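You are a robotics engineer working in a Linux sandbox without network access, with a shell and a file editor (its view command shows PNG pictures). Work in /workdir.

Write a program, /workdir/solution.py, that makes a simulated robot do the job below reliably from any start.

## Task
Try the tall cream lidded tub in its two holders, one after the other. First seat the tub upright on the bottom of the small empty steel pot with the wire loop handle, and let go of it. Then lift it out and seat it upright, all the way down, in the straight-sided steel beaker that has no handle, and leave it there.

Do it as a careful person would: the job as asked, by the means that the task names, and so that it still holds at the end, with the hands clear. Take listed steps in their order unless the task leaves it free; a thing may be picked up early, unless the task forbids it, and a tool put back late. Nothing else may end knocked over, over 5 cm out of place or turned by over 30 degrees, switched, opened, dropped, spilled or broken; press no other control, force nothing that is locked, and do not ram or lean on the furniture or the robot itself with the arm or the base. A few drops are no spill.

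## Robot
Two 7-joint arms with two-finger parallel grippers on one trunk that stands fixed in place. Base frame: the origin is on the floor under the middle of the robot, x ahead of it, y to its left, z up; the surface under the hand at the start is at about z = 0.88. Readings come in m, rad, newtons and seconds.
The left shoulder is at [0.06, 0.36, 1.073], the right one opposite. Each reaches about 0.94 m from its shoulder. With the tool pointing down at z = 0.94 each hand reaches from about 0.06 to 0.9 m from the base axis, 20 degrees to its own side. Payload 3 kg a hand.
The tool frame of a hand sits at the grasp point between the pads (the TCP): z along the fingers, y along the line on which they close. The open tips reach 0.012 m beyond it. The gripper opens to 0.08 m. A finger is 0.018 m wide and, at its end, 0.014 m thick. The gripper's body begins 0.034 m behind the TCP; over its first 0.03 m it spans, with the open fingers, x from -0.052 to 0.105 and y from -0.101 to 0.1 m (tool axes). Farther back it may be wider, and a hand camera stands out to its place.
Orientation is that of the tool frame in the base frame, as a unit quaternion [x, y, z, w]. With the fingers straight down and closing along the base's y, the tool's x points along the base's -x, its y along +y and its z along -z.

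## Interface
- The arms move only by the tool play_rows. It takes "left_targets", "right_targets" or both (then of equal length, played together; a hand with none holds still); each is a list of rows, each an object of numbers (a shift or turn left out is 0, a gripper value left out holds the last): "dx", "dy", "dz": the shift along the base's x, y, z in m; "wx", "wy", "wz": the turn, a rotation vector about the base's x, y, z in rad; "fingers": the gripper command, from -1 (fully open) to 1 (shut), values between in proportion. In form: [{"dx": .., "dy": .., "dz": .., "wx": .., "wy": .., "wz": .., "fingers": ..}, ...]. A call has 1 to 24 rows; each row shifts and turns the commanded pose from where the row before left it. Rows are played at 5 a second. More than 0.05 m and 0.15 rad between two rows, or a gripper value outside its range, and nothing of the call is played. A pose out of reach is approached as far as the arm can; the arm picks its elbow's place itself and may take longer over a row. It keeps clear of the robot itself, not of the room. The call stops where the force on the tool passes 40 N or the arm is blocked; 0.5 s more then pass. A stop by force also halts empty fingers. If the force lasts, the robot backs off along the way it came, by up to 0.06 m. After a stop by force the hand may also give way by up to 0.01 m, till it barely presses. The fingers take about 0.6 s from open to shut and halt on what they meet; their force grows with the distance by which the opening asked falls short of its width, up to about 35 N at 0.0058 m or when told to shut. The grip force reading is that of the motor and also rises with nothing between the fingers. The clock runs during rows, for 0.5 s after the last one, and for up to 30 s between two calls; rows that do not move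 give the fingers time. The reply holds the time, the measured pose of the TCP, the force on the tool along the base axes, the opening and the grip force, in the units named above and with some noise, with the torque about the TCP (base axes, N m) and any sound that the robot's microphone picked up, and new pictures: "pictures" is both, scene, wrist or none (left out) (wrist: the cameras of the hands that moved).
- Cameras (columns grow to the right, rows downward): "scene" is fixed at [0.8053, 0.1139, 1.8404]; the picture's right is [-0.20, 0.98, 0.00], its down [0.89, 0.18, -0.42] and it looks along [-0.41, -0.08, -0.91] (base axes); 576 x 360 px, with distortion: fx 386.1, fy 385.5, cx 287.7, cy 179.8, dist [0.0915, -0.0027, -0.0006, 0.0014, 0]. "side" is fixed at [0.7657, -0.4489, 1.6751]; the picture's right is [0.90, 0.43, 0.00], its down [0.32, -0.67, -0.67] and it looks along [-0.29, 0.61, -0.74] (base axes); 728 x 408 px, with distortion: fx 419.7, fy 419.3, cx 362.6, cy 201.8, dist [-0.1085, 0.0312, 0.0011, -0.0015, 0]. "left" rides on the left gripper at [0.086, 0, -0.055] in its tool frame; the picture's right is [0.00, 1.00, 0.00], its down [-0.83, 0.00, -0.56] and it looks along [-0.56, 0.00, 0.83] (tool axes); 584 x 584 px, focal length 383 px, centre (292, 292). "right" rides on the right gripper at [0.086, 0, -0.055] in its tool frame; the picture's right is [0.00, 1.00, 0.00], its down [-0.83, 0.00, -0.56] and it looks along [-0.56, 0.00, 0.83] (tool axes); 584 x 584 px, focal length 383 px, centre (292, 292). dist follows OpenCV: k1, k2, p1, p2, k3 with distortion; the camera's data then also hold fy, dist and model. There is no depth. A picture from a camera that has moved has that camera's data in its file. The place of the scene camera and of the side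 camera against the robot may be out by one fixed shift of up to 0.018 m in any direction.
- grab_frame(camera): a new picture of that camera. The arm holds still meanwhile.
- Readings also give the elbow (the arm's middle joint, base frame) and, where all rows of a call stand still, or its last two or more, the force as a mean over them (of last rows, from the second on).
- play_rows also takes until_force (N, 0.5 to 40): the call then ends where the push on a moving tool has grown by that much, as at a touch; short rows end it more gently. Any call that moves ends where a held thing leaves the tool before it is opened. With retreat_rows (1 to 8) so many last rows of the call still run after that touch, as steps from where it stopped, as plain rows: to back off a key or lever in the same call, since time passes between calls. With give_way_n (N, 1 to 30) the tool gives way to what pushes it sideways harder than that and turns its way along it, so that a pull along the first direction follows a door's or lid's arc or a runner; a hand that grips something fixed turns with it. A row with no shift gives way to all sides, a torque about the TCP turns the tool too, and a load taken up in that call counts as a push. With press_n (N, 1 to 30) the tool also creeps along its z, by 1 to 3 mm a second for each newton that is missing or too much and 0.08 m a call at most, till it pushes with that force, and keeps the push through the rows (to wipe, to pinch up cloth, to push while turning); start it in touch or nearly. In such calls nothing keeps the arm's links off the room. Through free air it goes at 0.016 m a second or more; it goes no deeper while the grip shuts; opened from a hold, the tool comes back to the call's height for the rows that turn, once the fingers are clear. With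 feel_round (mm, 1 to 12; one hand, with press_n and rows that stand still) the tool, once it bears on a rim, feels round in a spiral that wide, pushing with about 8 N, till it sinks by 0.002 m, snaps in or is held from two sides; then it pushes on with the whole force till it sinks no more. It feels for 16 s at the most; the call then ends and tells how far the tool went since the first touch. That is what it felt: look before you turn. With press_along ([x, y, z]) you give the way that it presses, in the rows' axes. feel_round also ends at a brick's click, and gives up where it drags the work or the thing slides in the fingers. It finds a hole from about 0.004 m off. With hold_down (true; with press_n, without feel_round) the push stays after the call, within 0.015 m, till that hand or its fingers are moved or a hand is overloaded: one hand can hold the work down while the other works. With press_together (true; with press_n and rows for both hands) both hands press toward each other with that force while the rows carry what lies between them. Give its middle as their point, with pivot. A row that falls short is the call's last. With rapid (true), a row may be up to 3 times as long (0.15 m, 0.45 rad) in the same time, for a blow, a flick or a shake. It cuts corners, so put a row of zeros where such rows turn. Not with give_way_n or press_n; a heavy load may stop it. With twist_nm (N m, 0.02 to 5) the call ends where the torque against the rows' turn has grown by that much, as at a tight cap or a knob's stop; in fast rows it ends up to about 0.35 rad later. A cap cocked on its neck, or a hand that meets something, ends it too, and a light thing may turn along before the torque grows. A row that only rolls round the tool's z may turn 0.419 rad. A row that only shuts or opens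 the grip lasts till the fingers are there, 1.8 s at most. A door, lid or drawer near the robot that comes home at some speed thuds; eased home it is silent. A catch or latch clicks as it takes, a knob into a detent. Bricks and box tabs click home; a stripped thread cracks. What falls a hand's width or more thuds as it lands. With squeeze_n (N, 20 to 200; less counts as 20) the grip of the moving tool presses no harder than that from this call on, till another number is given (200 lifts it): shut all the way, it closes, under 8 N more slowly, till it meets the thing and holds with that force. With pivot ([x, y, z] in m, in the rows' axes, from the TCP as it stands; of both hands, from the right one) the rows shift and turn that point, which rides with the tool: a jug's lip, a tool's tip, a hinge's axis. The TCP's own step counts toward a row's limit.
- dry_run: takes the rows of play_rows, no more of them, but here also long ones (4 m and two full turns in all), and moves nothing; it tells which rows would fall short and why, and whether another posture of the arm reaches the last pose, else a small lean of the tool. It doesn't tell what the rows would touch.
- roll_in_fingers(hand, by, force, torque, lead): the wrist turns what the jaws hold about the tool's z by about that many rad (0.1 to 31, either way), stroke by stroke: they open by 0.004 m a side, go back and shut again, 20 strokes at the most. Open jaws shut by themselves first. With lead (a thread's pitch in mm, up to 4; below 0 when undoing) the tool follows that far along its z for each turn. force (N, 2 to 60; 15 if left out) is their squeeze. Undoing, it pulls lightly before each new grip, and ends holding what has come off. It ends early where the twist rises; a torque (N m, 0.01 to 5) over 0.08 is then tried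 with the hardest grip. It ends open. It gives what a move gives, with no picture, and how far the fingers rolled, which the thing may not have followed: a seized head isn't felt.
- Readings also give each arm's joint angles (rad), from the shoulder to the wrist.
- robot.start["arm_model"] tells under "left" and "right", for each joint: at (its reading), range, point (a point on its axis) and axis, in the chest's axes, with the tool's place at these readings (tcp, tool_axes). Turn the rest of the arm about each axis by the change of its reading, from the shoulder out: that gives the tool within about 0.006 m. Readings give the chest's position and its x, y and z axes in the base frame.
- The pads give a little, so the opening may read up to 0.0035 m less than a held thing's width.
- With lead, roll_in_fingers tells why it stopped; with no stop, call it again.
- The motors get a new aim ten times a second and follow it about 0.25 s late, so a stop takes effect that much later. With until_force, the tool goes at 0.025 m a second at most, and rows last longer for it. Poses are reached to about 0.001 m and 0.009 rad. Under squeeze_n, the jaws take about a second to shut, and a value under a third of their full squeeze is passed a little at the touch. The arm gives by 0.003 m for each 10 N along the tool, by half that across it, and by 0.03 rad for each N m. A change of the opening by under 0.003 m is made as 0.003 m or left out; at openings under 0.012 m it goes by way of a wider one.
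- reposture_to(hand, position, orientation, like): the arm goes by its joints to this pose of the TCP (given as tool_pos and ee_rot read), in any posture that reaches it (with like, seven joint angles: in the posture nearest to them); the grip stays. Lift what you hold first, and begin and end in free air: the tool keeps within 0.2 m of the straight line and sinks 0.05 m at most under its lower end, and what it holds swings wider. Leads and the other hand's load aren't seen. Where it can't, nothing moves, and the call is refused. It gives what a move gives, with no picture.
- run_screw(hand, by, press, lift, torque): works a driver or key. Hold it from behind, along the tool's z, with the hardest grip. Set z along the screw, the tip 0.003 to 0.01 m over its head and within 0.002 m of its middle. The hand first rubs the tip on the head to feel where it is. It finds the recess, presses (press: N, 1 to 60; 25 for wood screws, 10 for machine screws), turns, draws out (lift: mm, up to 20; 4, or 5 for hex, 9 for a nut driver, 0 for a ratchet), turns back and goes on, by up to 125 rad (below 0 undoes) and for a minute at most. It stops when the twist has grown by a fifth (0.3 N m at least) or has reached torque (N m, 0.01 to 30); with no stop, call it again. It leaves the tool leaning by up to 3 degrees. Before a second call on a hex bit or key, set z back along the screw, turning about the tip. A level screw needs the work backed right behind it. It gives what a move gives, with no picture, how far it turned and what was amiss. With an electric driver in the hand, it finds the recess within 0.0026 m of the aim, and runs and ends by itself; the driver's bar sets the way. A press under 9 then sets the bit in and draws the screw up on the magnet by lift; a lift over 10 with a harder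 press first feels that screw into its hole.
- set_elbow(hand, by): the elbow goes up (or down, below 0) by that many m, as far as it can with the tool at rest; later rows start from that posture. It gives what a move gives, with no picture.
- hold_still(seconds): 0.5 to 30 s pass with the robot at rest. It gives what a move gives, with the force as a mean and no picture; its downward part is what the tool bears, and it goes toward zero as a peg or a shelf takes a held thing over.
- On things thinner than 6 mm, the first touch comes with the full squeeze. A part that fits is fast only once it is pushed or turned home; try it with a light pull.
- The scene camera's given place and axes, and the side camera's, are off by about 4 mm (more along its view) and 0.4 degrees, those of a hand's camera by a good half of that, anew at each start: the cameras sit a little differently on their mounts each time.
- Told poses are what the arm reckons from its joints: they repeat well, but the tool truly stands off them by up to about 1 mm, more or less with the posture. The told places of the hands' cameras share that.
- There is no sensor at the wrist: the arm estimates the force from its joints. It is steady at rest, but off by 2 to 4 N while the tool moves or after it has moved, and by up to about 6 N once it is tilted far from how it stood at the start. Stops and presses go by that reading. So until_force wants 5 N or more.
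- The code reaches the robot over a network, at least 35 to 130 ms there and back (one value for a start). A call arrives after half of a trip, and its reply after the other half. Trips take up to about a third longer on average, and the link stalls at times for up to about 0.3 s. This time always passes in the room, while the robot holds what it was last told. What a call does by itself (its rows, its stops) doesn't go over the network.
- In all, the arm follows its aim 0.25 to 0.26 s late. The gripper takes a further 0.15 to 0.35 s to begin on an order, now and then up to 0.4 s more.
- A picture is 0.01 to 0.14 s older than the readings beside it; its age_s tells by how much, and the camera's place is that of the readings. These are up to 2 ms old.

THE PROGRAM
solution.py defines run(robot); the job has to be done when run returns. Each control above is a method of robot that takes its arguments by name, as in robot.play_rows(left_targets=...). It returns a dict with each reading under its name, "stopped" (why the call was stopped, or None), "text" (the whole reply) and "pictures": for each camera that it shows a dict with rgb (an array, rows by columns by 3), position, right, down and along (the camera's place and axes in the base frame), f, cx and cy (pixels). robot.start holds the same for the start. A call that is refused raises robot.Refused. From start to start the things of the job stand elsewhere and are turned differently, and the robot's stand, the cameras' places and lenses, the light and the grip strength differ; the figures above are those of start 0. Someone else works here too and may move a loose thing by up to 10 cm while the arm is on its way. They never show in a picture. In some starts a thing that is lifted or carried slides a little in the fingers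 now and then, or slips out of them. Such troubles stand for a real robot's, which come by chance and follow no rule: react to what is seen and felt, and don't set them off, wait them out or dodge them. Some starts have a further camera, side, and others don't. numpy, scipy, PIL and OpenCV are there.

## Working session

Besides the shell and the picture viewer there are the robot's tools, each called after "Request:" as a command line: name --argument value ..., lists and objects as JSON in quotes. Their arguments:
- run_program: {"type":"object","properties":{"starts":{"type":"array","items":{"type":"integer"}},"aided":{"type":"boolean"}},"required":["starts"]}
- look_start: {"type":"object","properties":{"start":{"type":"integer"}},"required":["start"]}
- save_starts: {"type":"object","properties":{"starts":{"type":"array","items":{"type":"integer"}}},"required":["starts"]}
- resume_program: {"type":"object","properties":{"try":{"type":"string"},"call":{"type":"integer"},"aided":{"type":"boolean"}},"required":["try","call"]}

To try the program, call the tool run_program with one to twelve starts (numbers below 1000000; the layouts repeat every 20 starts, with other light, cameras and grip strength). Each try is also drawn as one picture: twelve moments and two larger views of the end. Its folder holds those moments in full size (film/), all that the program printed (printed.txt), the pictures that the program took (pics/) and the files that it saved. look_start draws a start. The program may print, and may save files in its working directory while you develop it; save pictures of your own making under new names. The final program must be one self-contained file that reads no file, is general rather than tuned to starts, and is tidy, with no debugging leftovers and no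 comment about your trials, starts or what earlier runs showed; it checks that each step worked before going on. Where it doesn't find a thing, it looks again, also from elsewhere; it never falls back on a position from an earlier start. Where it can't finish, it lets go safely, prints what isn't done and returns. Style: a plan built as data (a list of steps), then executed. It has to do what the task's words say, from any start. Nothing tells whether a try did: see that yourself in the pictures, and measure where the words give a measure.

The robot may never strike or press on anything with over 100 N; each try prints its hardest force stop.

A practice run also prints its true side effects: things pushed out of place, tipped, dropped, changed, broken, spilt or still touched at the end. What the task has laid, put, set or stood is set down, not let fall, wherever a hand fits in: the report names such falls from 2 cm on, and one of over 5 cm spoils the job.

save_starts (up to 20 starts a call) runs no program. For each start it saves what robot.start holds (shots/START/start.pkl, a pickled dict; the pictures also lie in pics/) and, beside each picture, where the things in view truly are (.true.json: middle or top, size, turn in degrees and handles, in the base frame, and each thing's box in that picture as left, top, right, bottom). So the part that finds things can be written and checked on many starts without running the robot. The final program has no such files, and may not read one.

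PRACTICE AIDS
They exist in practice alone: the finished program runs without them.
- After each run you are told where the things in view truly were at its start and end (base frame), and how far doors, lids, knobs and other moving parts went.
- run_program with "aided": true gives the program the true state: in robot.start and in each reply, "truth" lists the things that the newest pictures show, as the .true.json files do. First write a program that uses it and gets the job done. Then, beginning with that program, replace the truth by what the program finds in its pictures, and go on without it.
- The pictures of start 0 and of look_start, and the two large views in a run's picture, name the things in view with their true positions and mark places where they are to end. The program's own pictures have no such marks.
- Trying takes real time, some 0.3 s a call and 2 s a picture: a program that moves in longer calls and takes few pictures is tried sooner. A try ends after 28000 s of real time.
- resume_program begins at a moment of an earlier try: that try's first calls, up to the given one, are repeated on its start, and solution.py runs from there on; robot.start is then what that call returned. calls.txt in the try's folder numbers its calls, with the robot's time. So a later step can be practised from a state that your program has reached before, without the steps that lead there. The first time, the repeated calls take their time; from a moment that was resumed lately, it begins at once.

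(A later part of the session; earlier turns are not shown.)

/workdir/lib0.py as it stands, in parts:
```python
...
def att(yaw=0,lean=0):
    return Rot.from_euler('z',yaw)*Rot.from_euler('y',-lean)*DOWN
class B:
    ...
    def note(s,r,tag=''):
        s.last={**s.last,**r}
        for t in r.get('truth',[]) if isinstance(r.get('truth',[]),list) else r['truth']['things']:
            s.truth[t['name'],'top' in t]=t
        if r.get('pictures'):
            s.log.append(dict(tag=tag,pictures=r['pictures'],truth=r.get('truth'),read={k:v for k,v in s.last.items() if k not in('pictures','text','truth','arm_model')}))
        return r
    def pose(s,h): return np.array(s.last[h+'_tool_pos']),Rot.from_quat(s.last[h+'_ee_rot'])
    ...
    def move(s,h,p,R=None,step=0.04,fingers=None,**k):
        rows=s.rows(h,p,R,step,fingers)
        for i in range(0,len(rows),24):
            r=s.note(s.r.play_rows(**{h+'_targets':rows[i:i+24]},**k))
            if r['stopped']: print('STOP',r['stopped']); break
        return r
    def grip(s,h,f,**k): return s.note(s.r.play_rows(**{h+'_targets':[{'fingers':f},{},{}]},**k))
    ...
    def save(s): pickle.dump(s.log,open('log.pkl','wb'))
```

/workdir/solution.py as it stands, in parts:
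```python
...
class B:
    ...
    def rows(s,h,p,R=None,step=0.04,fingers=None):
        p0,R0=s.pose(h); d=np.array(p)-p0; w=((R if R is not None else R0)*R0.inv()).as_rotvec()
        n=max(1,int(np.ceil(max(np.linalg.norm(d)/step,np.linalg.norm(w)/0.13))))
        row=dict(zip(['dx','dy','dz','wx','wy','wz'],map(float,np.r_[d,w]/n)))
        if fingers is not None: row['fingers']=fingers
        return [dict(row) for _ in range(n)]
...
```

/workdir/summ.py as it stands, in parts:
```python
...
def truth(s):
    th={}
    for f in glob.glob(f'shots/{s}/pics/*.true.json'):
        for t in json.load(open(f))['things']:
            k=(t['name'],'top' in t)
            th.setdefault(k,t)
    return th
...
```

Request:
resume_program --try "runs/002_start2" --call 41 --aided true

```text
start 2: the program ran to its end; ended at 119 s after 60 calls; force stops 0; side effects: stearin tub/cap is still touched; picture: runs/004_start2/film.png
truly, at the start (base frame, m): tall tub middle [0.483, -0.154, 0.941], turned 106.0 degrees; melting pot top [0.555, 0.121, 0.884], turned 68.0 degrees; steel beaker top [0.488, -0.02, 0.884], turned 79.0 degrees; tall tub lid middle [0.483, -0.154, 1.001], turned 106.0 degrees; melting pot middle [0.571, 0.162, 0.909], turned 68.0 degrees; steel beaker middle [0.488, -0.02, 0.917], turned 79.0 degrees; clean paper cup middle [0.684, 0.36, 0.916], turned -158.0 degrees; dial middle [0.695, -0.4, 0.928], turned to 0.0 degrees (shut 0.0, open 355.0); dye bottle cap middle [0.809, 0.229, 0.932], turned 125.0 degrees; fragrance bottle cap middle [0.824, 0.294, 0.964], turned 100.0 degrees; fragrance bottle cap middle [0.812, 0.322, 0.964], turned 100.0 degrees; lamp key middle [0.77, -0.164, 0.94], slid to -0.0 (shut 0.0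, open 0.002); dye bottle cap middle [0.814, 0.264, 0.932], turned 56.0 degrees; kitchen timer middle [0.695, -0.4, 0.897], turned -90.0 degrees; dye bottle middle [0.809, 0.229, 0.91], turned 125.0 degrees; dye bottle cap middle [0.837, 0.231, 0.932], turned 91.0 degrees
truly, at the end (base frame, m): tall tub middle [0.489, -0.024, 0.975], turned 99.0 degrees; melting pot top [0.555, 0.121, 0.884], turned 68.0 degrees; tall tub lid middle [0.49, -0.028, 1.035], turned 99.0 degrees; steel beaker middle [0.488, -0.019, 0.917], turned 69.0 degrees; melting pot middle [0.571, 0.162, 0.909], turned 68.0 degrees; lamp key middle [0.77, -0.164, 0.94], slid to -0.0 (shut 0.0, open 0.002); flower glass middle [0.835, -0.001, 0.913], turned 126.0 degrees; flower glass middle [0.832, 0.057, 0.913], turned 104.0 degrees; dome lamp middle [0.809, -0.171, 0.913], turned 102.0 degrees; used wick tab middle [0.853, 0.056, 0.958], turned 90.0 degrees; used wick tab middle [0.861, 0.042, 0.958], turned 90.0 degrees; flower glass middle [0.829, 0.115, 0.913], turned 113.0 degrees; chopstick middle [0.872, -0.017, 0.975], turned 150.0 degrees; used wick tab middle [0.863, 0.065, 0.958], turned 90.0 degrees; wax cake middle [0.878, 0.01, 0.951], turned 90.0 degrees; used wick tab middle [0.877, -0.007, 0.958], turned 90.0 degrees
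truly, parts that move: dial turns from 0 (shut) to 355 (open) degrees: 0 at the start, 0 to 0 on the way, 0 at the end; lamp key slides from 0 (shut) to 2 (open) mm: -0 at the start, -0 to -0 on the way, -0 at the end
.0075] [0.5, -0.5, 0.7] [([0.488, -0.021, 0.957], 0.896, 0, 102.0), ([0.488, -0.021, 0.917], 0.88, 0, 70.0)]
STOP stopped in row 5 (right hand): the force on the tool changed by as much as was asked; the commanded pose now lies on the row's line, as far along as the tool got
0.002 0 0 [0.4899, -0.0197, 1.0076] [1.0, 0.9, 3.1] [([0.489, -0.02, 0.957], 0.896, 1, 102.0), ([0.488, -0.019, 0.917], 0.88, 0, 70.0)]
STOP stopped in row 5 (right hand): the force on the tool changed by as much as was asked; the commanded pose now lies on the row's line, as far along as the tool got
0 0.002 0 [0.4885, -0.0186, 1.0074] [0.0, 1.0, 2.3] [([0.487, -0.019, 0.957], 0.896, 1, 102.0), ([0.487, -0.019, 0.917], 0.88, 0, 72.0)]
STOP stopped in row 5 (right hand): the force on the tool changed by as much as was asked; the commanded pose now lies on the row's line, as far along as the tool got
-0.002 0 0 [0.4862, -0.0204, 1.0072] [0.5, 0.6, 2.1] [([0.485, -0.02, 0.957], 0.896, 1, 102.0), ([0.484, -0.02, 0.917], 0.88, 0, 73.0)]
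STOP stopped in row 5 (right hand): the force on the tool changed by as much as was asked; the commanded pose now lies on the row's line, as far along as the tool got
0 -0.002 0 [0.4884, -0.0226, 1.0074] [-0.3, 0.4, 2.5] [([0.487, -0.022, 0.957], 0.896, 1, 102.0), ([0.487, -0.022, 0.917], 0.88, 0, 73.0)]
STOP stopped in row 5 (right hand): the force on the tool changed by as much as was asked; the commanded pose now lies on the row's line, as far along as the tool got
0.004 0 0 [0.493, -0.0204, 1.0073] [-0.8, -0.1, 2.0] [([0.492, -0.02, 0.957], 0.896, 1, 102.0), ([0.491, -0.019, 0.917], 0.88, 0, 73.0)]
STOP stopped in row 4 (right hand): the force on the tool changed by as much as was asked; the commanded pose now lies on the row's line, as far along as the tool got
-0.004 0 0 [0.4849, -0.0207, 1.0076] [1.9, -0.3, 2.0] [([0.484, -0.02, 0.957], 0.896, 1, 102.0), ([0.483, -0.02, 0.917], 0.88, 0, 70.0)]
STOP stopped in row 5 (right hand): the force on the tool changed by as much as was asked; the commanded pose now lies on the row's line, as far along as the tool got
0 0 0 [0.4882, -0.0203, 1.0074] [0.7, 0.8, 1.4] [([0.487, -0.02, 0.957], 0.896, 1, 102.0), ([0.486, -0.02, 0.917], 0.88, 0, 69.0)]
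released [0.4888, -0.0196, 1.0227] [0.4, 0.4, -1.0] [([0.489, -0.024, 0.975], 0.912, 3, 99.0), ([0.488, -0.019, 0.917], 0.88, 0, 69.0)]
later [0.4888, -0.0196, 1.0227] [0.4, 0.3, -1.0] [([0.489, -0.024, 0.975], 0.912, 3, 99.0), ([0.488, -0.019, 0.917], 0.88, 0, 69.0)]
```

```bash
cd /workdir; grep -v STOP runs/004_start2/printed.txt | cut -c1-250
```

```text
0 0 0.1 [0.4882, -0.0204, 1.0074] [0.2, 1.0, 1.8] [([0.488, -0.02, 0.957], 0.896, 0, 108.0), ([0.488, -0.02, 0.917], 0.88, 0, 79.0)]
0 0 0.2 [0.4881, -0.0205, 1.0074] [0.1, 0.7, 1.2] [([0.488, -0.021, 0.957], 0.896, 0, 114.0), ([0.487, -0.021, 0.917], 0.88, 0, 79.0)]
0 0 0.3 [0.4879, -0.0204, 1.0075] [0.6, 0.1, 2.0] [([0.487, -0.02, 0.957], 0.896, 0, 120.0), ([0.487, -0.02, 0.917], 0.88, 0, 79.0)]
0 0 0.4 [0.4884, -0.02, 1.0073] [0.1, -0.2, 1.5] [([0.488, -0.02, 0.957], 0.896, 0, 126.0), ([0.488, -0.02, 0.917], 0.88, 0, 79.0)]
0.001 0 0 [0.4895, -0.0205, 1.0073] [-0.1, -0.3, 1.2] [([0.489, -0.02, 0.957], 0.896, 0, 102.0), ([0.489, -0.02, 0.917], 0.88, 0, 78.0)]
0.001 0.001 0 [0.4895, -0.0203, 1.0074] [0.0, 0.6, 3.6] [([0.489, -0.02, 0.957], 0.896, 0, 102.0), ([0.489, -0.02, 0.917], 0.88, 0, 78.0)]
0 0.001 0 [0.4882, -0.0188, 1.0074] [-0.4, 0.3, 2.2] [([0.488, -0.019, 0.957], 0.896, 0, 102.0), ([0.488, -0.019, 0.917], 0.88, 0, 78.0)]
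-0.001 0.001 0 [0.4879, -0.0188, 1.0074] [0.1, 1.3, 2.4] [([0.487, -0.019, 0.957], 0.896, 0, 102.0), ([0.487, -0.019, 0.917], 0.88, 0, 79.0)]
-0.001 0 0 [0.4873, -0.0203, 1.0073] [1.0, -0.4, 1.5] [([0.486, -0.02, 0.957], 0.896, 1, 102.0), ([0.486, -0.02, 0.917], 0.88, 0, 79.0)]
-0.001 -0.001 0 [0.4877, -0.0212, 1.0073] [0.1, 0.7, 2.3] [([0.487, -0.021, 0.957], 0.896, 0, 102.0), ([0.487, -0.021, 0.917], 0.88, 0, 77.0)]
0 -0.001 0 [0.4888, -0.022, 1.0076] [0.2, 0.1, 1.8] [([0.488, -0.021, 0.957], 0.896, 1, 102.0), ([0.487, -0.021, 0.917], 0.88, 0, 70.0)]
0.001 -0.001 0 [0.489, -0.0214, 1.0075] [0.5, -0.5, 0.7] [([0.488, -0.021, 0.957], 0.896, 0, 102.0), ([0.488, -0.021, 0.917], 0.88, 0, 70.0)]
0.002 0 0 [0.4899, -0.0197, 1.0076] [1.0, 0.9, 3.1] [([0.489, -0.02, 0.957], 0.896, 1, 102.0), ([0.488, -0.019, 0.917], 0.88, 0, 70.0)]
0 0.002 0 [0.4885, -0.0186, 1.0074] [0.0, 1.0, 2.3] [([0.487, -0.019, 0.957], 0.896, 1, 102.0), ([0.487, -0.019, 0.917], 0.88, 0, 72.0)]
-0.002 0 0 [0.4862, -0.0204, 1.0072] [0.5, 0.6, 2.1] [([0.485, -0.02, 0.957], 0.896, 1, 102.0), ([0.484, -0.02, 0.917], 0.88, 0, 73.0)]
0 -0.002 0 [0.4884, -0.0226, 1.0074] [-0.3, 0.4, 2.5] [([0.487, -0.022, 0.957], 0.896, 1, 102.0), ([0.487, -0.022, 0.917], 0.88, 0, 73.0)]
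0.004 0 0 [0.493, -0.0204, 1.0073] [-0.8, -0.1, 2.0] [([0.492, -0.02, 0.957], 0.896, 1, 102.0), ([0.491, -0.019, 0.917], 0.88, 0, 73.0)]
-0.004 0 0 [0.4849, -0.0207, 1.0076] [1.9, -0.3, 2.0] [([0.484, -0.02, 0.957], 0.896, 1, 102.0), ([0.483, -0.02, 0.917], 0.88, 0, 70.0)]
0 0 0 [0.4882, -0.0203, 1.0074] [0.7, 0.8, 1.4] [([0.487, -0.02, 0.957], 0.896, 1, 102.0), ([0.486, -0.02, 0.917], 0.88, 0, 69.0)]
released [0.4888, -0.0196, 1.0227] [0.4, 0.4, -1.0] [([0.489, -0.024, 0.975], 0.912, 3, 99.0), ([0.488, -0.019, 0.917], 0.88, 0, 69.0)]
later [0.4888, -0.0196, 1.0227] [0.4, 0.3, -1.0] [([0.489, -0.024, 0.975], 0.912, 3, 99.0), ([0.488, -0.019, 0.917], 0.88, 0, 69.0)]
```

```bash
cd /workdir; cat lib0.py > solution.py; cat >> solution.py <<'E'
def run(robot):
    b=B(robot); h='right'
    def tr(tag):
        print(tag,b.last[h+'_tool_pos'],b.last[h+'_wrist_force'],b.last[h+'_width'],[(t['centre'],t['foot_top_z'][0],t['tilt'],t['yaw']) for k,t in b.truth.items() if k[0] in('tall tub','steel beaker') and not k[1]])
    p=b.pose(h)[0]
    a=0.02
    rock=[{'wx':a},{'wx':-a},{'wx':-a},{'wx':a},{'wy':a},{'wy':-a},{'wy':-a},{'wy':a}]*3
    b.note(robot.play_rows(right_targets=rock,press_n=15,pivot=[0,0,-0.11])); tr('rock')
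    b.note(robot.play_rows(right_targets=[{'wz':.05}]*3+[{'wz':-.05}]*3+[{}]*10,press_n=30)); tr('twist')
    b.move(h,b.pose(h)[0]+[0,0,0.0],att()); tr('ease')
    b.grip(h,-0.62); tr('part open')
    b.move(h,b.pose(h)[0]+[0,0,-0.010],att(),step=0.005,until_force=8); tr('lower')
    b.grip(h,-1); tr('open')
    b.grip(h,1); tr('shut')
    b.move(h,b.pose(h)[0]+[0,0,0.03],att(),step=0.01); tr('lift')
    b.grip(h,-1); tr('released')
    b.note(robot.hold_still(seconds=2)); tr('later')
    b.move(h,b.pose(h)[0]+[0,0,0.08],att(),step=0.02); tr('lift')
    b.save()
E
```

```text
(no output)
```

Request:
resume_program --try "runs/002_start2" --call 41 --aided true

```text
start 2: the program ran to its end; ended at 77 s after 11 calls; force stops 0; side effects: none; picture: runs/005_start2/film.png
truly, at the start (base frame, m): tall tub middle [0.483, -0.154, 0.941], turned 106.0 degrees; melting pot top [0.555, 0.121, 0.884], turned 68.0 degrees; steel beaker top [0.488, -0.02, 0.884], turned 79.0 degrees; tall tub lid middle [0.483, -0.154, 1.001], turned 106.0 degrees; melting pot middle [0.571, 0.162, 0.909], turned 68.0 degrees; steel beaker middle [0.488, -0.02, 0.917], turned 79.0 degrees; clean paper cup middle [0.684, 0.36, 0.916], turned -158.0 degrees; dial middle [0.695, -0.4, 0.928], turned to 0.0 degrees (shut 0.0, open 355.0); dye bottle cap middle [0.809, 0.229, 0.932], turned 125.0 degrees; fragrance bottle cap middle [0.824, 0.294, 0.964], turned 100.0 degrees; fragrance bottle cap middle [0.812, 0.322, 0.964], turned 100.0 degrees; lamp key middle [0.77, -0.164, 0.94], slid to -0.0 (shut 0.0, open 0.002); dye bottle cap middle [0.814, 0.264, 0.932], turned 56.0 degrees; kitchen timer middle [0.695, -0.4, 0.897], turned -90.0 degrees; dye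 bottle middle [0.809, 0.229, 0.91], turned 125.0 degrees; dye bottle cap middle [0.837, 0.231, 0.932], turned 91.0 degrees
truly, at the end (base frame, m): tall tub middle [0.489, -0.021, 0.957], turned 101.0 degrees; melting pot top [0.555, 0.121, 0.884], turned 68.0 degrees; tall tub lid middle [0.49, -0.02, 1.017], turned 101.0 degrees; steel beaker middle [0.489, -0.021, 0.917], turned 83.0 degrees; melting pot middle [0.571, 0.162, 0.909], turned 68.0 degrees; lamp key middle [0.77, -0.164, 0.94], slid to -0.0 (shut 0.0, open 0.002); flower glass middle [0.835, -0.001, 0.913], turned 126.0 degrees; used wick tab middle [0.853, 0.056, 0.958], turned 90.0 degrees; flower glass middle [0.832, 0.057, 0.913], turned 104.0 degrees; dome lamp middle [0.809, -0.171, 0.913], turned 102.0 degrees; chopstick middle [0.872, -0.017, 0.975], turned 150.0 degrees; used wick tab middle [0.861, 0.042, 0.958], turned 90.0 degrees; used wick tab middle [0.863, 0.065, 0.958], turned 90.0 degrees; wax cake middle [0.878, 0.01, 0.951], turned 90.0 degrees; flower glass middle [0.829, 0.115, 0.913], turned 113.0 degrees; chopstick middle [0.882, -0.008, 0.974], turned 152.0 degrees
truly, parts that move: dial turns from 0 (shut) to 355 (open) degrees: 0 at the start, 0 to 0 on the way, 0 at the end; lamp key slides from 0 (shut) to 2 (open) mm: -0 at the start, -0 to -0 on the way, -0 at the end
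rock [0.4891, -0.0193, 1.0071] [-2.8, -0.7, 15.2] 0.0608 [([0.488, -0.019, 0.957], 0.896, 0, 102.0), ([0.488, -0.019, 0.917], 0.88, 0, 78.0)]
twist [0.4906, -0.0178, 1.0071] [-0.5, -1.9, 29.7] 0.0608 [([0.49, -0.018, 0.957], 0.896, 0, 102.0), ([0.489, -0.018, 0.917], 0.88, 0, 78.0)]
ease [0.4908, -0.0181, 1.0071] [-0.6, -1.1, 29.3] 0.0608 [([0.49, -0.018, 0.957], 0.896, 1, 102.0), ([0.489, -0.018, 0.917], 0.88, 0, 78.0)]
part open [0.4908, -0.0183, 1.007] [-0.1, 0.7, 0.6] 0.0648 [([0.49, -0.018, 0.957], 0.896, 1, 102.0), ([0.489, -0.018, 0.917], 0.88, 0, 78.0)]
STOP stopped in row 3 (right hand): the force on the tool changed by as much as was asked; the commanded pose now lies on the row's line, as far along as the tool got
lower [0.4883, -0.0197, 0.9882] [0.9, 0.3, 0.2] 0.0648 [([0.49, -0.018, 0.957], 0.896, 1, 102.0), ([0.489, -0.018, 0.917], 0.88, 0, 78.0)]
open [0.4881, -0.0206, 0.9886] [1.0, 0.9, 0.0] 0.0798 [([0.49, -0.018, 0.957], 0.896, 1, 102.0), ([0.489, -0.018, 0.917], 0.88, 0, 78.0)]
shut [0.488, -0.0205, 0.9888] [0.6, 0.8, 0.5] 0.0602 [([0.49, -0.02, 0.957], 0.896, 1, 103.0), ([0.489, -0.02, 0.917], 0.88, 0, 79.0)]
lift [0.4881, -0.0204, 1.0176] [0.0, 0.8, 0.2] 0.0602 [([0.49, -0.02, 0.986], 0.925, 0, 103.0), ([0.489, -0.021, 0.917], 0.88, 0, 84.0)]
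released [0.4881, -0.0203, 1.0176] [0.1, 0.8, 0.6] 0.08 [([0.489, -0.021, 0.957], 0.896, 1, 101.0), ([0.489, -0.021, 0.917], 0.88, 0, 83.0)]
later [0.4881, -0.0203, 1.0176] [0.1, 0.9, 0.5] 0.08 [([0.489, -0.021, 0.957], 0.896, 1, 101.0), ([0.489, -0.021, 0.917], 0.88, 0, 83.0)]
lift [0.4876, -0.0207, 1.0973] [-0.5, 1.2, 0.1] 0.08 [([0.489, -0.021, 0.957], 0.896, 1, 101.0), ([0.489, -0.021, 0.917], 0.88, 0, 83.0)]
```

```bash
cd /workdir; cat > aided.py <<'E'
import numpy as np, pickle, cv2
from scipy.spatial.transform import Rotation as Rot
DOWN=Rot.from_quat([0,1,0,0])
SH={'left':np.array([.06,.36]),'right':np.array([.06,-.36])}
SG={'left':1,'right':-1}
def att(yaw=0,lean=0):
    return Rot.from_euler('z',yaw)*Rot.from_euler('y',-lean)*DOWN
def az(h,p): d=p[:2]-SH[h]; return np.arctan2(d[1],d[0])
def ahead(h,p): a=az(h,p); return np.array([np.cos(a),np.sin(a),0])
KEYS=['dx','dy','dz','wx','wy','wz']
class B:
    def __init__(s,robot):
        s.r=robot; s.last=robot.start; s.log=[]; s.truth={}; s.held=False; s.note(robot.start,'start')
        s.aim={h:s.pose(h) for h in SH}
    def note(s,r,tag=''):
        s.last={**s.last,**r}
        for t in r.get('truth',[]):
            k=t['name'],'top' in t
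            if k in s.truth and 'centre' in t and t['name'] in('tall tub','steel beaker','melting pot','clean paper cup','kitchen timer') and not(s.held and t['name']=='tall tub'):
                d=np.array(t['centre'])-s.truth[k]['centre']
                if np.linalg.norm(d)>0.0035: print('  MOVED',t['name'],d.round(3),'yaw',t['yaw']-s.truth[k]['yaw'],'at',tag,s.last['time_s'])
            s.truth[k]=t
        if r.get('pictures'):
            s.log.append(dict(tag=tag,pictures=r['pictures'],truth=list(s.truth.values()),read={k:v for k,v in s.last.items() if k not in('pictures','text','truth','arm_model')}))
        return r
    def pose(s,h): return np.array(s.last[h+'_tool_pos']),Rot.from_quat(s.last[h+'_ee_rot'])
    def delta(s,a,b): return np.r_[np.array(b[0])-a[0],(b[1]*a[1].inv()).as_rotvec()]
    def go(s,goals,step=0.04,tag='',**k):
        D={h:s.delta(s.aim[h],g) for h,g in goals.items()}
        n=max(1,max(int(np.ceil(max(np.linalg.norm(d[:3])/step,np.linalg.norm(d[3:])/0.13))) for d in D.values()))
        for i in range(0,n,24):
            r=s.note(s.r.play_rows(**{h+'_targets':[dict(zip(KEYS,map(float,d/n)))]*min(24,n-i) for h,d in D.items()},**k),tag)
            if r['stopped']:
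                if 'as much as was asked' not in r['stopped']: print('STOP',tag,r['stopped'])
                break
        for h,g in goals.items():
            e=s.delta(s.pose(h),g)
            off=np.linalg.norm(e[:3])>0.004 or np.linalg.norm(e[3:])>0.03
            if off and not r['stopped']: print('OFF',tag,e.round(4),r['text'][-300:])
            s.aim[h]=s.pose(h) if r['stopped'] or off else (np.array(g[0]),g[1])
        return r
    def move(s,h,p,R=None,**k): return s.go({h:(np.array(p),s.aim[h][1] if R is None else R)},**k)
    def grip(s,h,f,**k): return s.note(s.r.play_rows(**{h+'_targets':[{'fingers':f},{}]},**k),'grip')
    def look(s,c,tag=''): return s.note(s.r.grab_frame(camera=c),tag)
    def reach(s,h,poses):
        a=s.aim[h]; rows=[]
        for p in poses: rows.append(dict(zip(KEYS,map(float,s.delta(a,p))))); a=p
        return 'every row' in s.r.dry_run(**{h+'_targets':rows})['text']
    def at(s,n):
        if n=='tub': t=s.truth['tall tub',False]; return np.r_[t['centre'][:2],t['centre'][2]+0.065]
        return np.array(s.truth[{'pot':'melting pot','beaker':'steel beaker'}[n],True]['top'])
    def inhand(s,h,tag):
        p,R=s.pose(h); t=s.truth['tall tub',False]
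        print('  ',tag,s.last['time_s'],'rel',(s.at('tub')-p).round(4),'tilt',t['tilt'],'w',s.last[h+'_width'],s.last[h+'_gripper_force'],'F',s.last[h+'_wrist_force'])
def park(h): return np.array([0.30,0.55*SG[h],1.25]),att(0.3*SG[h])
def carry(b,name,busy):
    tub,hold=b.at('tub'),b.at(name)
    best=None
    for lean in(0,0.13,0.26):
        for h in sorted(SH,key=lambda h:max(np.linalg.norm(p[:2]-SH[h]) for p in(tub,hold))):
            if h!=busy and busy: 
                continue
            if b.reach(h,[(np.r_[p[:2],1.10]+0.005*ahead(h,p),att(az(h,p),lean)) for p in(tub,hold)]): best=h,lean; break
        if best: break
    if not best:
        if busy: b.go({busy:park(busy)},tag='park'); return carry(b,name,None)
        print('NO REACH'); return None
    h,lean=best; print(name,h,lean,[round(float(np.linalg.norm(p[:2]-SH[h])),3) for p in(tub,hold)])
    H=0.025-0.015*lean
    if name=='pot':
        b.move(h,np.r_[tub[:2],1.15]-0.04*ahead(h,tub),att(az(h,tub),lean),tag='tubfar'); b.look(h,'tubfar')
    for i in range(3):
        tub=b.at('tub')
        b.move(h,tub+[0,0,0.05],att(az(h,tub),lean),tag='tubnear'); b.look(h,'tubnear')
        if np.linalg.norm(tub-b.at('tub'))<0.002: break
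    r=b.move(h,tub-[0,0,H],step=0.01,until_force=6,tag='descend')
    if r['stopped']: print('TOUCH on descent',b.pose(h)[0]); return h
    b.grip(h,1); b.inhand(h,'shut'); b.held=True
    b.move(h,np.r_[tub[:2],1.09],step=0.02,tag='lift'); b.inhand(h,'lift')
    for i in range(3):
        hold=b.at(name)
        b.move(h,np.r_[hold[:2],1.09],att(az(h,hold),lean),step=0.025,tag='carry'); b.look(h,'over_'+name); b.inhand(h,'over')
        if np.linalg.norm(hold-b.at(name))<0.002: break
    if b.last[h+'_width']<0.05:
        print('LOST',b.truth['tall tub',False]); b.look('scene','lost'); return h
    rel=b.at('tub')-b.pose(h)[0]; foot={'pot':0.884,'beaker':0.896}[name]
    seat=np.r_[hold[:2],foot+0.126]-rel
    b.move(h,np.r_[seat[:2],1.09],tag='align')
    r=b.move(h,seat-[0,0,0.008],step=0.005,until_force=6,tag='seat'); b.inhand(h,'seat'); print('   foot',b.truth['tall tub',False]['foot_top_z'],'touch',bool(r['stopped']),(b.pose(h)[0]-seat).round(4))
    b.held=False
    rel=b.at('tub')-b.pose(h)[0]
    b.grip(h,-0.62)
    if rel[2]<H-0.003: b.move(h,b.aim[h][0]-[0,0,H-rel[2]],step=0.005,tag='sink')
    b.grip(h,-1); b.inhand(h,'open')
    b.move(h,np.r_[seat[:2],1.09],step=0.02,tag='rise'); b.look(h,'in_'+name)
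    t=b.truth['tall tub',False]; print('   RESULT',name,(b.at('tub')-b.at(name)).round(3),t['tilt'],t['foot_top_z'])
    return h
def run(robot):
    b=B(robot)
    try:
        b.go({h:(np.array([0.47,0.21*SG[h],1.32]),att(0,-0.17)) for h in SH},tag='survey')
        b.look('left','survey'); b.look('right','survey')
        b.go({h:park(h) for h in SH},tag='park'); b.look('scene','parked')
        h=carry(b,'pot',None)
        if h: h=carry(b,'beaker',h)
        if h: b.move(h,b.aim[h][0]+[-0.05,0,0.08],tag='end')
    finally:
        pickle.dump(b.log,open('log.pkl','wb'))
E
cp aided.py solution.py
```

```text
(no output)
```

Request:
run_program --starts '[0,1,3,4,5,7]' --aided true

```text
start 0: the program ran to its end; ended at 54 s after 36 calls; force stops 0; side effects: none; picture: runs/006_start0/film.png
truly, at the start (base frame, m): tall tub middle [0.717, 0.026, 0.941], turned -145.0 degrees; melting pot top [0.578, 0.293, 0.884], turned 74.0 degrees; steel beaker top [0.508, -0.179, 0.884], turned 101.0 degrees; steel beaker middle [0.508, -0.179, 0.917], turned 101.0 degrees; melting pot middle [0.59, 0.335, 0.909], turned 74.0 degrees; tall tub lid middle [0.717, 0.026, 1.001], turned -145.0 degrees; dial middle [0.745, -0.4, 0.928], turned to 0.0 degrees (shut 0.0, open 355.0); lamp key middle [0.82, -0.164, 0.94], slid to -0.0 (shut 0.0, open 0.002); clean paper cup middle [0.734, 0.36, 0.916], turned -158.0 degrees; kitchen timer middle [0.745, -0.4, 0.897], turned -90.0 degrees
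truly, at the end (base frame, m): tall tub middle [0.509, -0.178, 0.957], turned -169.0 degrees; melting pot top [0.578, 0.293, 0.884], turned 74.0 degrees; steel beaker top [0.509, -0.178, 0.884], turned 101.0 degrees; tall tub lid middle [0.509, -0.178, 1.018], turned -169.0 degrees; steel beaker middle [0.509, -0.178, 0.917], turned 101.0 degrees; lamp key middle [0.82, -0.164, 0.94], slid to -0.0 (shut 0.0, open 0.002); dial middle [0.745, -0.4, 0.928], turned to 0.0 degrees (shut 0.0, open 355.0)
truly, parts that move: dial turns from 0 (shut) to 355 (open) degrees: 0 at the start, 0 to 0 on the way, 0 at the end; lamp key slides from 0 (shut) to 2 (open) mm: -0 at the start, -0 to -0 on the way, -0 at the end; fan blades turns from 0 (shut) to 360 (open) degrees: 0 at the start, 0 to 0 on the way, 0 at the end
pot left 0 [0.737, 0.522]
   shut 15.5 rel [-0.0006 -0.0001  0.0254] tilt 0 w 0.0611 35.1 F [0.1, -0.2, -0.6]
   lift 17.2 rel [0.     0.0004 0.0258] tilt 0 w 0.0611 34.9 F [-0.1, -0.5, -1.6]
   over 20.4 rel [-0.0003 -0.0002  0.0259] tilt 0 w 0.0611 34.9 F [0.9, -0.5, -0.3]
   seat 26.3 rel [-0.0005  0.0001  0.0255] tilt 0 w 0.0611 34.9 F [1.0, 0.6, -0.2]
   foot [0.884, 1.006] touch True [ 0.0002 -0.0013  0.0004]
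   open 28.9 rel [-0.001   0.0002  0.0255] tilt 0 w 0.08 0.0 F [0.5, 0.4, -0.2]
   RESULT pot [-0.001 -0.001  0.126] 0 [0.884, 1.006]
beaker left 0 [0.521, 0.701]
   shut 37.0 rel [ 0.0006 -0.0001  0.0253] tilt 0 w 0.0611 34.6 F [0.0, -0.4, 0.8]
   lift 38.8 rel [ 0.0005 -0.0002  0.0247] tilt 0 w 0.0611 35.4 F [0.0, 0.6, -2.1]
   over 43.3 rel [-0.0002 -0.001   0.0253] tilt 0 w 0.0611 35.0 F [1.2, 0.5, -0.4]
   seat 49.0 rel [ 0.0004 -0.0006  0.0249] tilt 0 w 0.0611 34.8 F [1.2, -1.1, 0.4]
   foot [0.896, 1.018] touch True [0.0004 0.0006 0.0004]
   open 51.6 rel [ 0.0003 -0.0006  0.0249] tilt 1 w 0.08 0.0 F [0.3, -0.4, 0.4]
   RESULT beaker [0.    0.    0.138] 1 [0.896, 1.019]

start 1: the program ran to its end; ended at 57 s after 36 calls; force stops 0; side effects: none; picture: runs/006_start1/film.png
truly, at the start (base frame, m): tall tub middle [0.693, -0.313, 0.941], turned 29.0 degrees; melting pot top [0.513, 0.198, 0.884], turned 150.0 degrees; steel beaker top [0.458, -0.092, 0.884], turned -168.0 degrees; melting pot middle [0.475, 0.22, 0.909], turned 150.0 degrees; tall tub lid middle [0.693, -0.313, 1.001], turned 29.0 degrees; dye bottle cap middle [0.809, 0.229, 0.932], turned 125.0 degrees; fragrance bottle cap middle [0.824, 0.293, 0.964], turned 100.0 degrees; used wick tab middle [0.853, 0.056, 0.958], turned 90.0 degrees; dye bottle cap middle [0.814, 0.264, 0.932], turned 56.0 degrees; fragrance bottle cap middle [0.812, 0.322, 0.964], turned 100.0 degrees; used wick tab middle [0.863, 0.065, 0.958], turned 90.0 degrees; clean paper cup middle [0.684, 0.36, 0.916], turned -158.0 degrees; flower glass middle [0.827, 0.173, 0.913], turned 101.0 degrees; flower glass middle [0.83, 0.115, 0.913], turned 113.0 degrees; dye bottle cap middle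 [0.837, 0.23, 0.932], turned 91.0 degrees; dye bottle middle [0.809, 0.229, 0.91], turned 125.0 degrees
truly, at the end (base frame, m): tall tub middle [0.458, -0.093, 0.957], turned 59.0 degrees; melting pot top [0.513, 0.198, 0.884], turned 150.0 degrees; tall tub lid middle [0.458, -0.093, 1.018], turned 59.0 degrees; steel beaker middle [0.458, -0.093, 0.917], turned -169.0 degrees; melting pot middle [0.475, 0.22, 0.909], turned 150.0 degrees; fan blades middle [0.396, 0.924, 1.1], turned to 0.0 degrees (shut 0.0, open 360.0); lamp key middle [0.77, -0.165, 0.94], slid to -0.0 (shut 0.0, open 0.002)
truly, parts that move: fan blades turns from 0 (shut) to 360 (open) degrees: 0 at the start, 0 to 0 on the way, 0 at the end; dial turns from 0 (shut) to 355 (open) degrees: 0 at the start, 0 to 0 on the way, 0 at the end; lamp key slides from 0 (shut) to 2 (open) mm: -0 at the start, -0 to -0 on the way, -0 at the end; kitchen scale tare button slides from 0 (shut) to 2 (open) mm: -0 at the start, -0 to -0 on the way, -0 at the end
pot right 0 [0.635, 0.719]
   shut 14.9 rel [ 0.     -0.0007  0.025 ] tilt 0 w 0.0613 32.9 F [-0.1, -0.6, 1.4]
   lift 16.8 rel [ 0.0003 -0.0006  0.0252] tilt 0 w 0.0613 32.8 F [-0.1, 0.4, -0.6]
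   over 21.8 rel [ 0.0002 -0.0001  0.025 ] tilt 0 w 0.0613 32.5 F [0.7, -0.1, -1.0]
   seat 28.1 rel [-0.0001  0.0002  0.0251] tilt 0 w 0.0613 33.0 F [-0.5, 1.1, 1.2]
   foot [0.884, 1.006] touch True [ 0.0003 -0.0003 -0.0001]
   open 31.1 rel [-0.0005 -0.0004  0.0252] tilt 0 w 0.08 0.1 F [-0.5, 1.1, 0.7]
   RESULT pot [-0.001  0.     0.126] 0 [0.884, 1.006]
beaker right 0 [0.718, 0.48]
   shut 39.8 rel [0.0005 0.0003 0.0251] tilt 0 w 0.0613 32.9 F [-0.8, 0.6, 0.3]
   lift 41.6 rel [0.0005 0.0006 0.0254] tilt 0 w 0.0613 33.4 F [-0.2, 0.4, -1.7]
   over 44.6 rel [0.0008 0.0008 0.0253] tilt 0 w 0.0613 33.3 F [-0.1, 0.2, -0.5]
   seat 50.5 rel [ 0.0005 -0.0002  0.0248] tilt 0 w 0.0613 32.9 F [0.0, 0.3, 0.8]
   foot [0.896, 1.019] touch True [0.0003 0.     0.0005]
   open 53.5 rel [0.0011 0.001  0.0249] tilt 0 w 0.08 0.0 F [0.0, 0.9, 0.6]
   RESULT beaker [0.    0.    0.138] 0 [0.896, 1.019]

start 3: the program ran to its end; ended at 55 s after 39 calls; force stops 0; side effects: none; picture: runs/006_start3/film.png
truly, at the start (base frame, m): tall tub middle [0.677, -0.255, 0.941], turned -136.0 degrees; melting pot top [0.635, 0.177, 0.884], turned 156.0 degrees; steel beaker top [0.503, -0.056, 0.884], turned 139.0 degrees; tall tub lid middle [0.677, -0.255, 1.001], turned -136.0 degrees; melting pot middle [0.595, 0.195, 0.909], turned 156.0 degrees; steel beaker middle [0.503, -0.056, 0.917], turned 139.0 degrees; fragrance bottle cap middle [0.874, 0.344, 0.964], turned 100.0 degrees; fragrance bottle cap middle [0.862, 0.372, 0.964], turned 100.0 degrees; dye bottle cap middle [0.859, 0.279, 0.932], turned 125.0 degrees; clean paper cup middle [0.734, 0.41, 0.916], turned -158.0 degrees; dye bottle cap middle [0.864, 0.314, 0.932], turned 56.0 degrees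; dye bottle cap middle [0.887, 0.281, 0.932], turned 91.0 degrees; dye bottle cap middle [0.887, 0.302, 0.932], turned 128.0 degrees; dial middle [0.745, -0.35, 0.928], turned to 0.0 degrees (shut 0.0, open 355.0); dye bottle middle [0.859, 0.279, 0.91], turned 125.0 degrees; flower glass middle [0.877, 0.223, 0.913], turned 101.0 degrees
truly, at the end (base frame, m): tall tub middle [0.503, -0.056, 0.957], turned -112.0 degrees; melting pot top [0.635, 0.177, 0.884], turned 156.0 degrees; tall tub lid middle [0.502, -0.055, 1.018], turned -112.0 degrees; steel beaker middle [0.503, -0.056, 0.917], turned 139.0 degrees; melting pot middle [0.595, 0.195, 0.909], turned 156.0 degrees; lamp key middle [0.82, -0.114, 0.94], slid to -0.0 (shut 0.0, open 0.002)
truly, parts that move: dial turns from 0 (shut) to 355 (open) degrees: 0 at the start, 0 to 0 on the way, 0 at the end; lamp key slides from 0 (shut) to 2 (open) mm: -0 at the start, -0 to -0 on the way, -0 at the end; kitchen scale tare button slides from 0 (shut) to 2 (open) mm: -0 at the start, -0 to -0 on the way, -0 at the end
pot right 0.13 [0.626, 0.787]
   shut 15.2 rel [ 0.0004 -0.0005  0.0221] tilt 0 w 0.0605 25.1 F [-0.9, -1.1, 0.6]
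   lift 17.0 rel [ 0.0008 -0.0004  0.0223] tilt 0 w 0.0605 25.2 F [-0.2, -0.1, -0.6]
   over 21.2 rel [0.0011 0.0002 0.022 ] tilt 0 w 0.0605 25.2 F [0.3, -3.2, -0.8]
   seat 27.4 rel [0.0003 0.     0.0223] tilt 0 w 0.0605 24.6 F [-0.7, -1.5, -0.1]
   foot [0.884, 1.006] touch True [ 0.0008  0.0002 -0.0003]
   open 30.4 rel [0.0003 0.     0.0223] tilt 0 w 0.08 0.0 F [-1.1, -1.5, -0.4]
   RESULT pot [0.    0.    0.126] 0 [0.884, 1.006]
beaker right 0.13 [0.787, 0.537]
   shut 39.0 rel [0.0006 0.0003 0.0222] tilt 0 w 0.0605 25.0 F [0.4, -1.1, 0.8]
   lift 40.8 rel [0.0008 0.0004 0.022 ] tilt 0 w 0.0605 25.2 F [0.1, 0.1, -0.2]
   over 43.7 rel [ 0.0011 -0.0006  0.0223] tilt 0 w 0.0605 25.0 F [0.1, -1.0, -1.0]
   seat 49.3 rel [ 0.0009 -0.0002  0.0219] tilt 0 w 0.0605 25.1 F [-1.1, -1.2, 0.4]
   foot [0.896, 1.019] touch True [ 0.0002 -0.0004  0.0004]
   open 52.1 rel [ 0.001  -0.0001  0.0219] tilt 1 w 0.08 0.0 F [-0.9, -1.2, -0.3]
   RESULT beaker [0.    0.    0.138] 1 [0.896, 1.019]

start 4: the program ran to its end; ended at 56 s after 36 calls; force stops 0; side effects: none; picture: runs/006_start4/film.png
truly, at the start (base frame, m): tall tub middle [0.538, -0.376, 0.941], turned 166.0 degrees; melting pot top [0.561, 0.16, 0.884], turned -176.0 degrees; steel beaker top [0.573, -0.14, 0.884], turned -115.0 degrees; tall tub lid middle [0.538, -0.376, 1.001], turned 166.0 degrees; melting pot middle [0.517, 0.157, 0.909], turned -176.0 degrees; dial middle [0.695, -0.45, 0.928], turned to 0.0 degrees (shut 0.0, open 355.0); fragrance bottle cap middle [0.824, 0.244, 0.964], turned 100.0 degrees; dye bottle cap middle [0.809, 0.179, 0.932], turned 125.0 degrees; fragrance bottle cap middle [0.812, 0.272, 0.964], turned 100.0 degrees; dye bottle cap middle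 [0.814, 0.214, 0.932], turned 56.0 degrees; kitchen timer middle [0.695, -0.45, 0.897], turned -90.0 degrees; clean paper cup middle [0.684, 0.31, 0.916], turned -158.0 degrees; dye bottle cap middle [0.837, 0.181, 0.932], turned 91.0 degrees; used wick tab middle [0.853, 0.006, 0.958], turned 90.0 degrees; dye bottle cap middle [0.837, 0.202, 0.932], turned 128.0 degrees; dye bottle middle [0.809, 0.179, 0.91], turned 125.0 degrees
truly, at the end (base frame, m): tall tub middle [0.574, -0.141, 0.957], turned -169.0 degrees; melting pot top [0.561, 0.16, 0.884], turned -176.0 degrees; steel beaker top [0.574, -0.141, 0.884], turned -115.0 degrees; tall tub lid middle [0.573, -0.141, 1.018], turned -169.0 degrees; steel beaker middle [0.574, -0.141, 0.917], turned -115.0 degrees; lamp key middle [0.77, -0.214, 0.94], slid to -0.0 (shut 0.0, open 0.002); dome lamp middle [0.809, -0.221, 0.913], turned 102.0 degrees; melting pot middle [0.517, 0.157, 0.909], turned -176.0 degrees; chopstick middle [0.872, -0.067, 0.975], turned 150.0 degrees; flower glass middle [0.835, -0.051, 0.913], turned 126.0 degrees; chopstick middle [0.882, -0.058, 0.974], turned 152.0 degrees; used wick tab middle [0.853, 0.006, 0.958], turned 90.0 degrees; used wick tab middle [0.861, -0.008, 0.958], turned 90.0 degrees; used wick tab middle [0.877, -0.057, 0.958], turned 90.0 degrees; wax cake middle [0.878, -0.04, 0.951], turned 90.0 degrees; dial middle [0.695, -0.45, 0.928], turned to 0.0 degrees (shut 0.0, open 355.0)
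truly, parts that move: dial turns from 0 (shut) to 355 (open) degrees: 0 at the start, 0 to 0 on the way, 0 at the end; lamp key slides from 0 (shut) to 2 (open) mm: -0 at the start, -0 to -0 on the way, -0 at the end; kitchen scale tare button slides from 0 (shut) to 2 (open) mm: -0 at the start, -0 to -0 on the way, -0 at the end
pot right 0 [0.478, 0.722]
   shut 15.4 rel [-0.0004  0.0004  0.0246] tilt 0 w 0.0605 27.4 F [-1.5, -3.3, 0.7]
   lift 17.2 rel [ 0.     -0.0005  0.0249] tilt 0 w 0.0605 26.3 F [0.6, -2.9, -0.3]
   over 22.2 rel [0.0007 0.     0.0242] tilt 0 w 0.0605 27.0 F [0.8, -2.3, -0.6]
   seat 28.4 rel [ 0.0005 -0.001   0.0246] tilt 0 w 0.0605 26.8 F [-0.8, -3.5, 1.2]
   foot [0.884, 1.006] touch True [-0.0008  0.001  -0.0004]
   open 31.2 rel [-0.0004 -0.001   0.0246] tilt 0 w 0.0801 0.0 F [-0.8, -3.5, 1.2]
   RESULT pot [-0.002  0.     0.126] 0 [0.884, 1.006]
beaker right 0 [0.721, 0.558]
   shut 39.5 rel [0.0015 0.0002 0.0255] tilt 0 w 0.0605 27.2 F [0.0, -2.3, 1.2]
   lift 41.2 rel [0.0014 0.0008 0.0255] tilt 0 w 0.0605 27.0 F [1.0, -3.4, -0.9]
   over 44.4 rel [0.0011 0.0001 0.0256] tilt 0 w 0.0605 27.0 F [2.2, -1.7, 0.6]
   seat 50.1 rel [0.0016 0.0005 0.0254] tilt 0 w 0.0605 26.4 F [0.1, -2.8, 0.3]
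   foot [0.896, 1.019] touch True [ 0.0005 -0.0014  0.0002]
   open 53.3 rel [0.0016 0.0005 0.0254] tilt 0 w 0.0801 0.0 F [-0.2, -2.7, 0.6]
   RESULT beaker [0.    0.    0.138] 0 [0.896, 1.019]

start 5: the program ran to its end; ended at 58 s after 36 calls; force stops 0; side effects: none; picture: runs/006_start5/film.png
truly, at the start (base frame, m): tall tub middle [0.556, -0.316, 0.941], turned 26.0 degrees; melting pot top [0.514, 0.196, 0.884], turned -171.0 degrees; steel beaker top [0.605, 0.06, 0.884], turned 137.0 degrees; tall tub lid middle [0.556, -0.316, 1.001], turned 26.0 degrees; melting pot middle [0.471, 0.189, 0.909], turned -171.0 degrees; steel beaker middle [0.605, 0.06, 0.917], turned 137.0 degrees; lamp key middle [0.77, -0.164, 0.94], slid to -0.0 (shut 0.0, open 0.002); dial middle [0.695, -0.4, 0.928], turned to 0.0 degrees (shut 0.0, open 355.0); kitchen timer middle [0.695, -0.4, 0.897], turned -90.0 degrees; clean paper cup middle [0.684, 0.36, 0.916], turned -158.0 degrees; dye bottle cap middle [0.809, 0.229, 0.932], turned 125.0 degrees; fragrance bottle cap middle [0.824, 0.294, 0.964], turned 100.0 degrees; fragrance bottle cap middle [0.812, 0.322, 0.964], turned 100.0 degrees; dome lamp middle [0.809, -0.171, 0.913], turned 102.0 degrees; dye bottle cap middle [0.814, 0.264, 0.932], turned 56.0 degrees; dye bottle cap middle [0.837, 0.231, 0.932], turned 91.0 degrees
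truly, at the end (base frame, m): tall tub middle [0.605, 0.06, 0.957], turned 59.0 degrees; melting pot top [0.514, 0.196, 0.884], turned -171.0 degrees; steel beaker top [0.605, 0.06, 0.884], turned 136.0 degrees; tall tub lid middle [0.606, 0.06, 1.018], turned 59.0 degrees; steel beaker middle [0.605, 0.06, 0.917], turned 136.0 degrees; melting pot middle [0.471, 0.189, 0.909], turned -171.0 degrees; used wick tab middle [0.857, 0.01, 0.958], turned 90.0 degrees; used wick tab middle [0.861, 0.042, 0.958], turned 90.0 degrees; used wick tab middle [0.863, 0.065, 0.958], turned 90.0 degrees; chopstick middle [0.872, -0.017, 0.975], turned 150.0 degrees; flower glass middle [0.832, 0.057, 0.913], turned 104.0 degrees; flower glass middle [0.829, 0.115, 0.913], turned 113.0 degrees; cut wick end middle [0.867, -0.005, 0.957], turned -135.0 degrees; used wick tab middle [0.876, 0.063, 0.958], turned 90.0 degrees; lamp key middle [0.77, -0.164, 0.94], slid to -0.0 (shut 0.0, open 0.002); flower glass middle [0.835, -0.001, 0.913], turned 126.0 degrees
truly, parts that move: lamp key slides from 0 (shut) to 2 (open) mm: -0 at the start, -0 to -0 on the way, -0 at the end; dial turns from 0 (shut) to 355 (open) degrees: 0 at the start, 0 to 0 on the way, 0 at the end; kitchen scale tare button slides from 0 (shut) to 2 (open) mm: -0 at the start, -0 to -0 on the way, -0 at the end
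pot right 0 [0.498, 0.718]
   shut 16.5 rel [0.0006 0.0006 0.0246] tilt 0 w 0.0615 28.0 F [0.7, 2.1, -0.1]
   lift 19.1 rel [ 0.001  -0.0001  0.0245] tilt 0 w 0.0615 28.2 F [-0.2, -0.5, -1.2]
   over 23.9 rel [0.0006 0.0005 0.0233] tilt 0 w 0.0615 27.6 F [0.0, 0.0, -0.8]
   seat 30.4 rel [0.0004 0.0005 0.0243] tilt 0 w 0.0615 28.2 F [1.2, -1.9, -1.2]
   foot [0.884, 1.006] touch True [ 0.0002  0.     -0.001 ]
   open 33.2 rel [0.0004 0.0004 0.0244] tilt 0 w 0.08 0.0 F [1.0, -1.8, -1.2]
   RESULT pot [0.    0.    0.126] 0 [0.884, 1.006]
beaker right 0 [0.718, 0.688]
   shut 42.2 rel [0.     0.0002 0.0255] tilt 0 w 0.0614 27.8 F [0.7, -1.1, 0.1]
   lift 44.0 rel [ 0.0005 -0.0003  0.0257] tilt 0 w 0.0614 27.7 F [-0.5, -0.7, -0.3]
   over 46.1 rel [0.0001 0.     0.0254] tilt 0 w 0.0614 27.6 F [-0.2, 0.8, -2.0]
   seat 52.0 rel [-0.0002 -0.0003  0.025 ] tilt 0 w 0.0614 28.0 F [2.2, 0.3, -0.3]
   foot [0.896, 1.019] touch True [0.0003 0.0003 0.0004]
   open 55.0 rel [-0.0002 -0.0003  0.025 ] tilt 0 w 0.08 0.1 F [1.9, 0.1, -0.3]
   RESULT beaker [0.    0.    0.138] 0 [0.896, 1.019]

start 7: the program ran to its end; ended at 60 s after 41 calls; force stops 0; side effects: none; picture: runs/006_start7/film.png
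truly, at the start (base frame, m): tall tub middle [0.538, -0.296, 0.941], turned -113.0 degrees; melting pot top [0.746, 0.118, 0.884], turned 111.0 degrees; steel beaker top [0.658, -0.146, 0.884], turned 107.0 degrees; tall tub lid middle [0.538, -0.296, 1.001], turned -113.0 degrees; melting pot middle [0.73, 0.159, 0.909], turned 111.0 degrees; steel beaker middle [0.658, -0.146, 0.917], turned 107.0 degrees; dial middle [0.745, -0.4, 0.928], turned to 0.0 degrees (shut 0.0, open 355.0); kitchen timer middle [0.745, -0.4, 0.897], turned -90.0 degrees; clean paper cup middle [0.734, 0.36, 0.916], turned -158.0 degrees; dye bottle cap middle [0.859, 0.229, 0.932], turned 125.0 degrees; used wick tab middle [0.89, 0.023, 0.958], turned 90.0 degrees; cut wick end middle [0.896, 0.037, 0.956], turned 130.0 degrees; dye bottle cap middle [0.864, 0.264, 0.932], turned 56.0 degrees; fragrance bottle cap middle [0.874, 0.294, 0.964], turned 100.0 degrees; used wick tab middle [0.903, 0.056, 0.958], turned 90.0 degrees; fragrance bottle cap middle [0.862, 0.322, 0.964], turned 100.0 degrees
truly, at the end (base frame, m): tall tub middle [0.658, -0.146, 0.957], turned -99.0 degrees; melting pot top [0.746, 0.118, 0.884], turned 111.0 degrees; steel beaker top [0.658, -0.146, 0.884], turned 107.0 degrees; tall tub lid middle [0.658, -0.146, 1.018], turned -99.0 degrees; steel beaker middle [0.658, -0.146, 0.917], turned 107.0 degrees; lamp key middle [0.82, -0.164, 0.94], slid to -0.0 (shut 0.0, open 0.002); dome lamp middle [0.859, -0.171, 0.913], turned 102.0 degrees; dial middle [0.745, -0.4, 0.928], turned to 0.0 degrees (shut 0.0, open 355.0); chopstick middle [0.922, -0.017, 0.975], turned 150.0 degrees; used wick tab middle [0.89, 0.023, 0.958], turned 90.0 degrees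; kitchen timer middle [0.745, -0.4, 0.897], turned -90.0 degrees; used wick tab middle [0.907, 0.01, 0.958], turned 90.0 degrees; melting pot middle [0.73, 0.159, 0.909], turned 111.0 degrees; cut wick end middle [0.896, 0.037, 0.956], turned 130.0 degrees; chopstick middle [0.932, -0.008, 0.974], turned 152.0 degrees; used wick tab middle [0.927, -0.007, 0.958], turned 90.0 degrees
truly, parts that move: dial turns from 0 (shut) to 355 (open) degrees: 0 at the start, 0 to 0 on the way, 0 at the end; lamp key slides from 0 (shut) to 2 (open) mm: -0 at the start, -0 to -0 on the way, -0 at the end; kitchen scale tare button slides from 0 (shut) to 2 (open) mm: -0 at the start, -0 to -0 on the way, -0 at the end
pot left 0.26 [0.812, 0.727]
   shut 19.1 rel [0.0003 0.0006 0.0195] tilt 0 w 0.0609 32.8 F [0.6, 0.8, -1.1]
   lift 20.9 rel [0.0006 0.001  0.0198] tilt 0 w 0.0609 33.3 F [2.0, -1.3, -3.5]
   over 25.4 rel [-0.0004  0.001   0.0192] tilt 0 w 0.0609 33.0 F [0.4, -0.1, -1.4]
   seat 31.6 rel [-0.0003  0.001   0.0196] tilt 0 w 0.0609 32.7 F [0.2, 1.4, -1.9]
   foot [0.884, 1.006] touch True [-0.0011  0.     -0.0004]
   open 34.5 rel [-0.0003  0.0011  0.0196] tilt 0 w 0.0801 0.1 F [0.1, 1.5, -2.1]
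   RESULT pot [-0.001  0.     0.126] 0 [0.884, 1.006]
beaker left 0.13 [0.726, 0.783]
   shut 43.2 rel [0.0005 0.0003 0.0228] tilt 0 w 0.0609 32.9 F [-0.6, -0.2, -1.5]
   lift 45.0 rel [0.0003 0.0007 0.0222] tilt 0 w 0.0609 32.8 F [1.9, -0.4, -2.8]
   over 48.2 rel [0.001  0.0005 0.0231] tilt 0 w 0.0609 32.7 F [0.2, -0.1, -0.5]
   seat 54.0 rel [0.0003 0.0004 0.0222] tilt 0 w 0.0609 32.6 F [1.5, -0.5, -2.0]
   foot [0.896, 1.019] touch True [0.0007 0.0001 0.0009]
   open 56.9 rel [0.0002 0.0004 0.0223] tilt 0 w 0.0798 0.1 F [1.7, -0.4, -2.3]
   RESULT beaker [0.    0.    0.138] 0 [0.896, 1.019]
```

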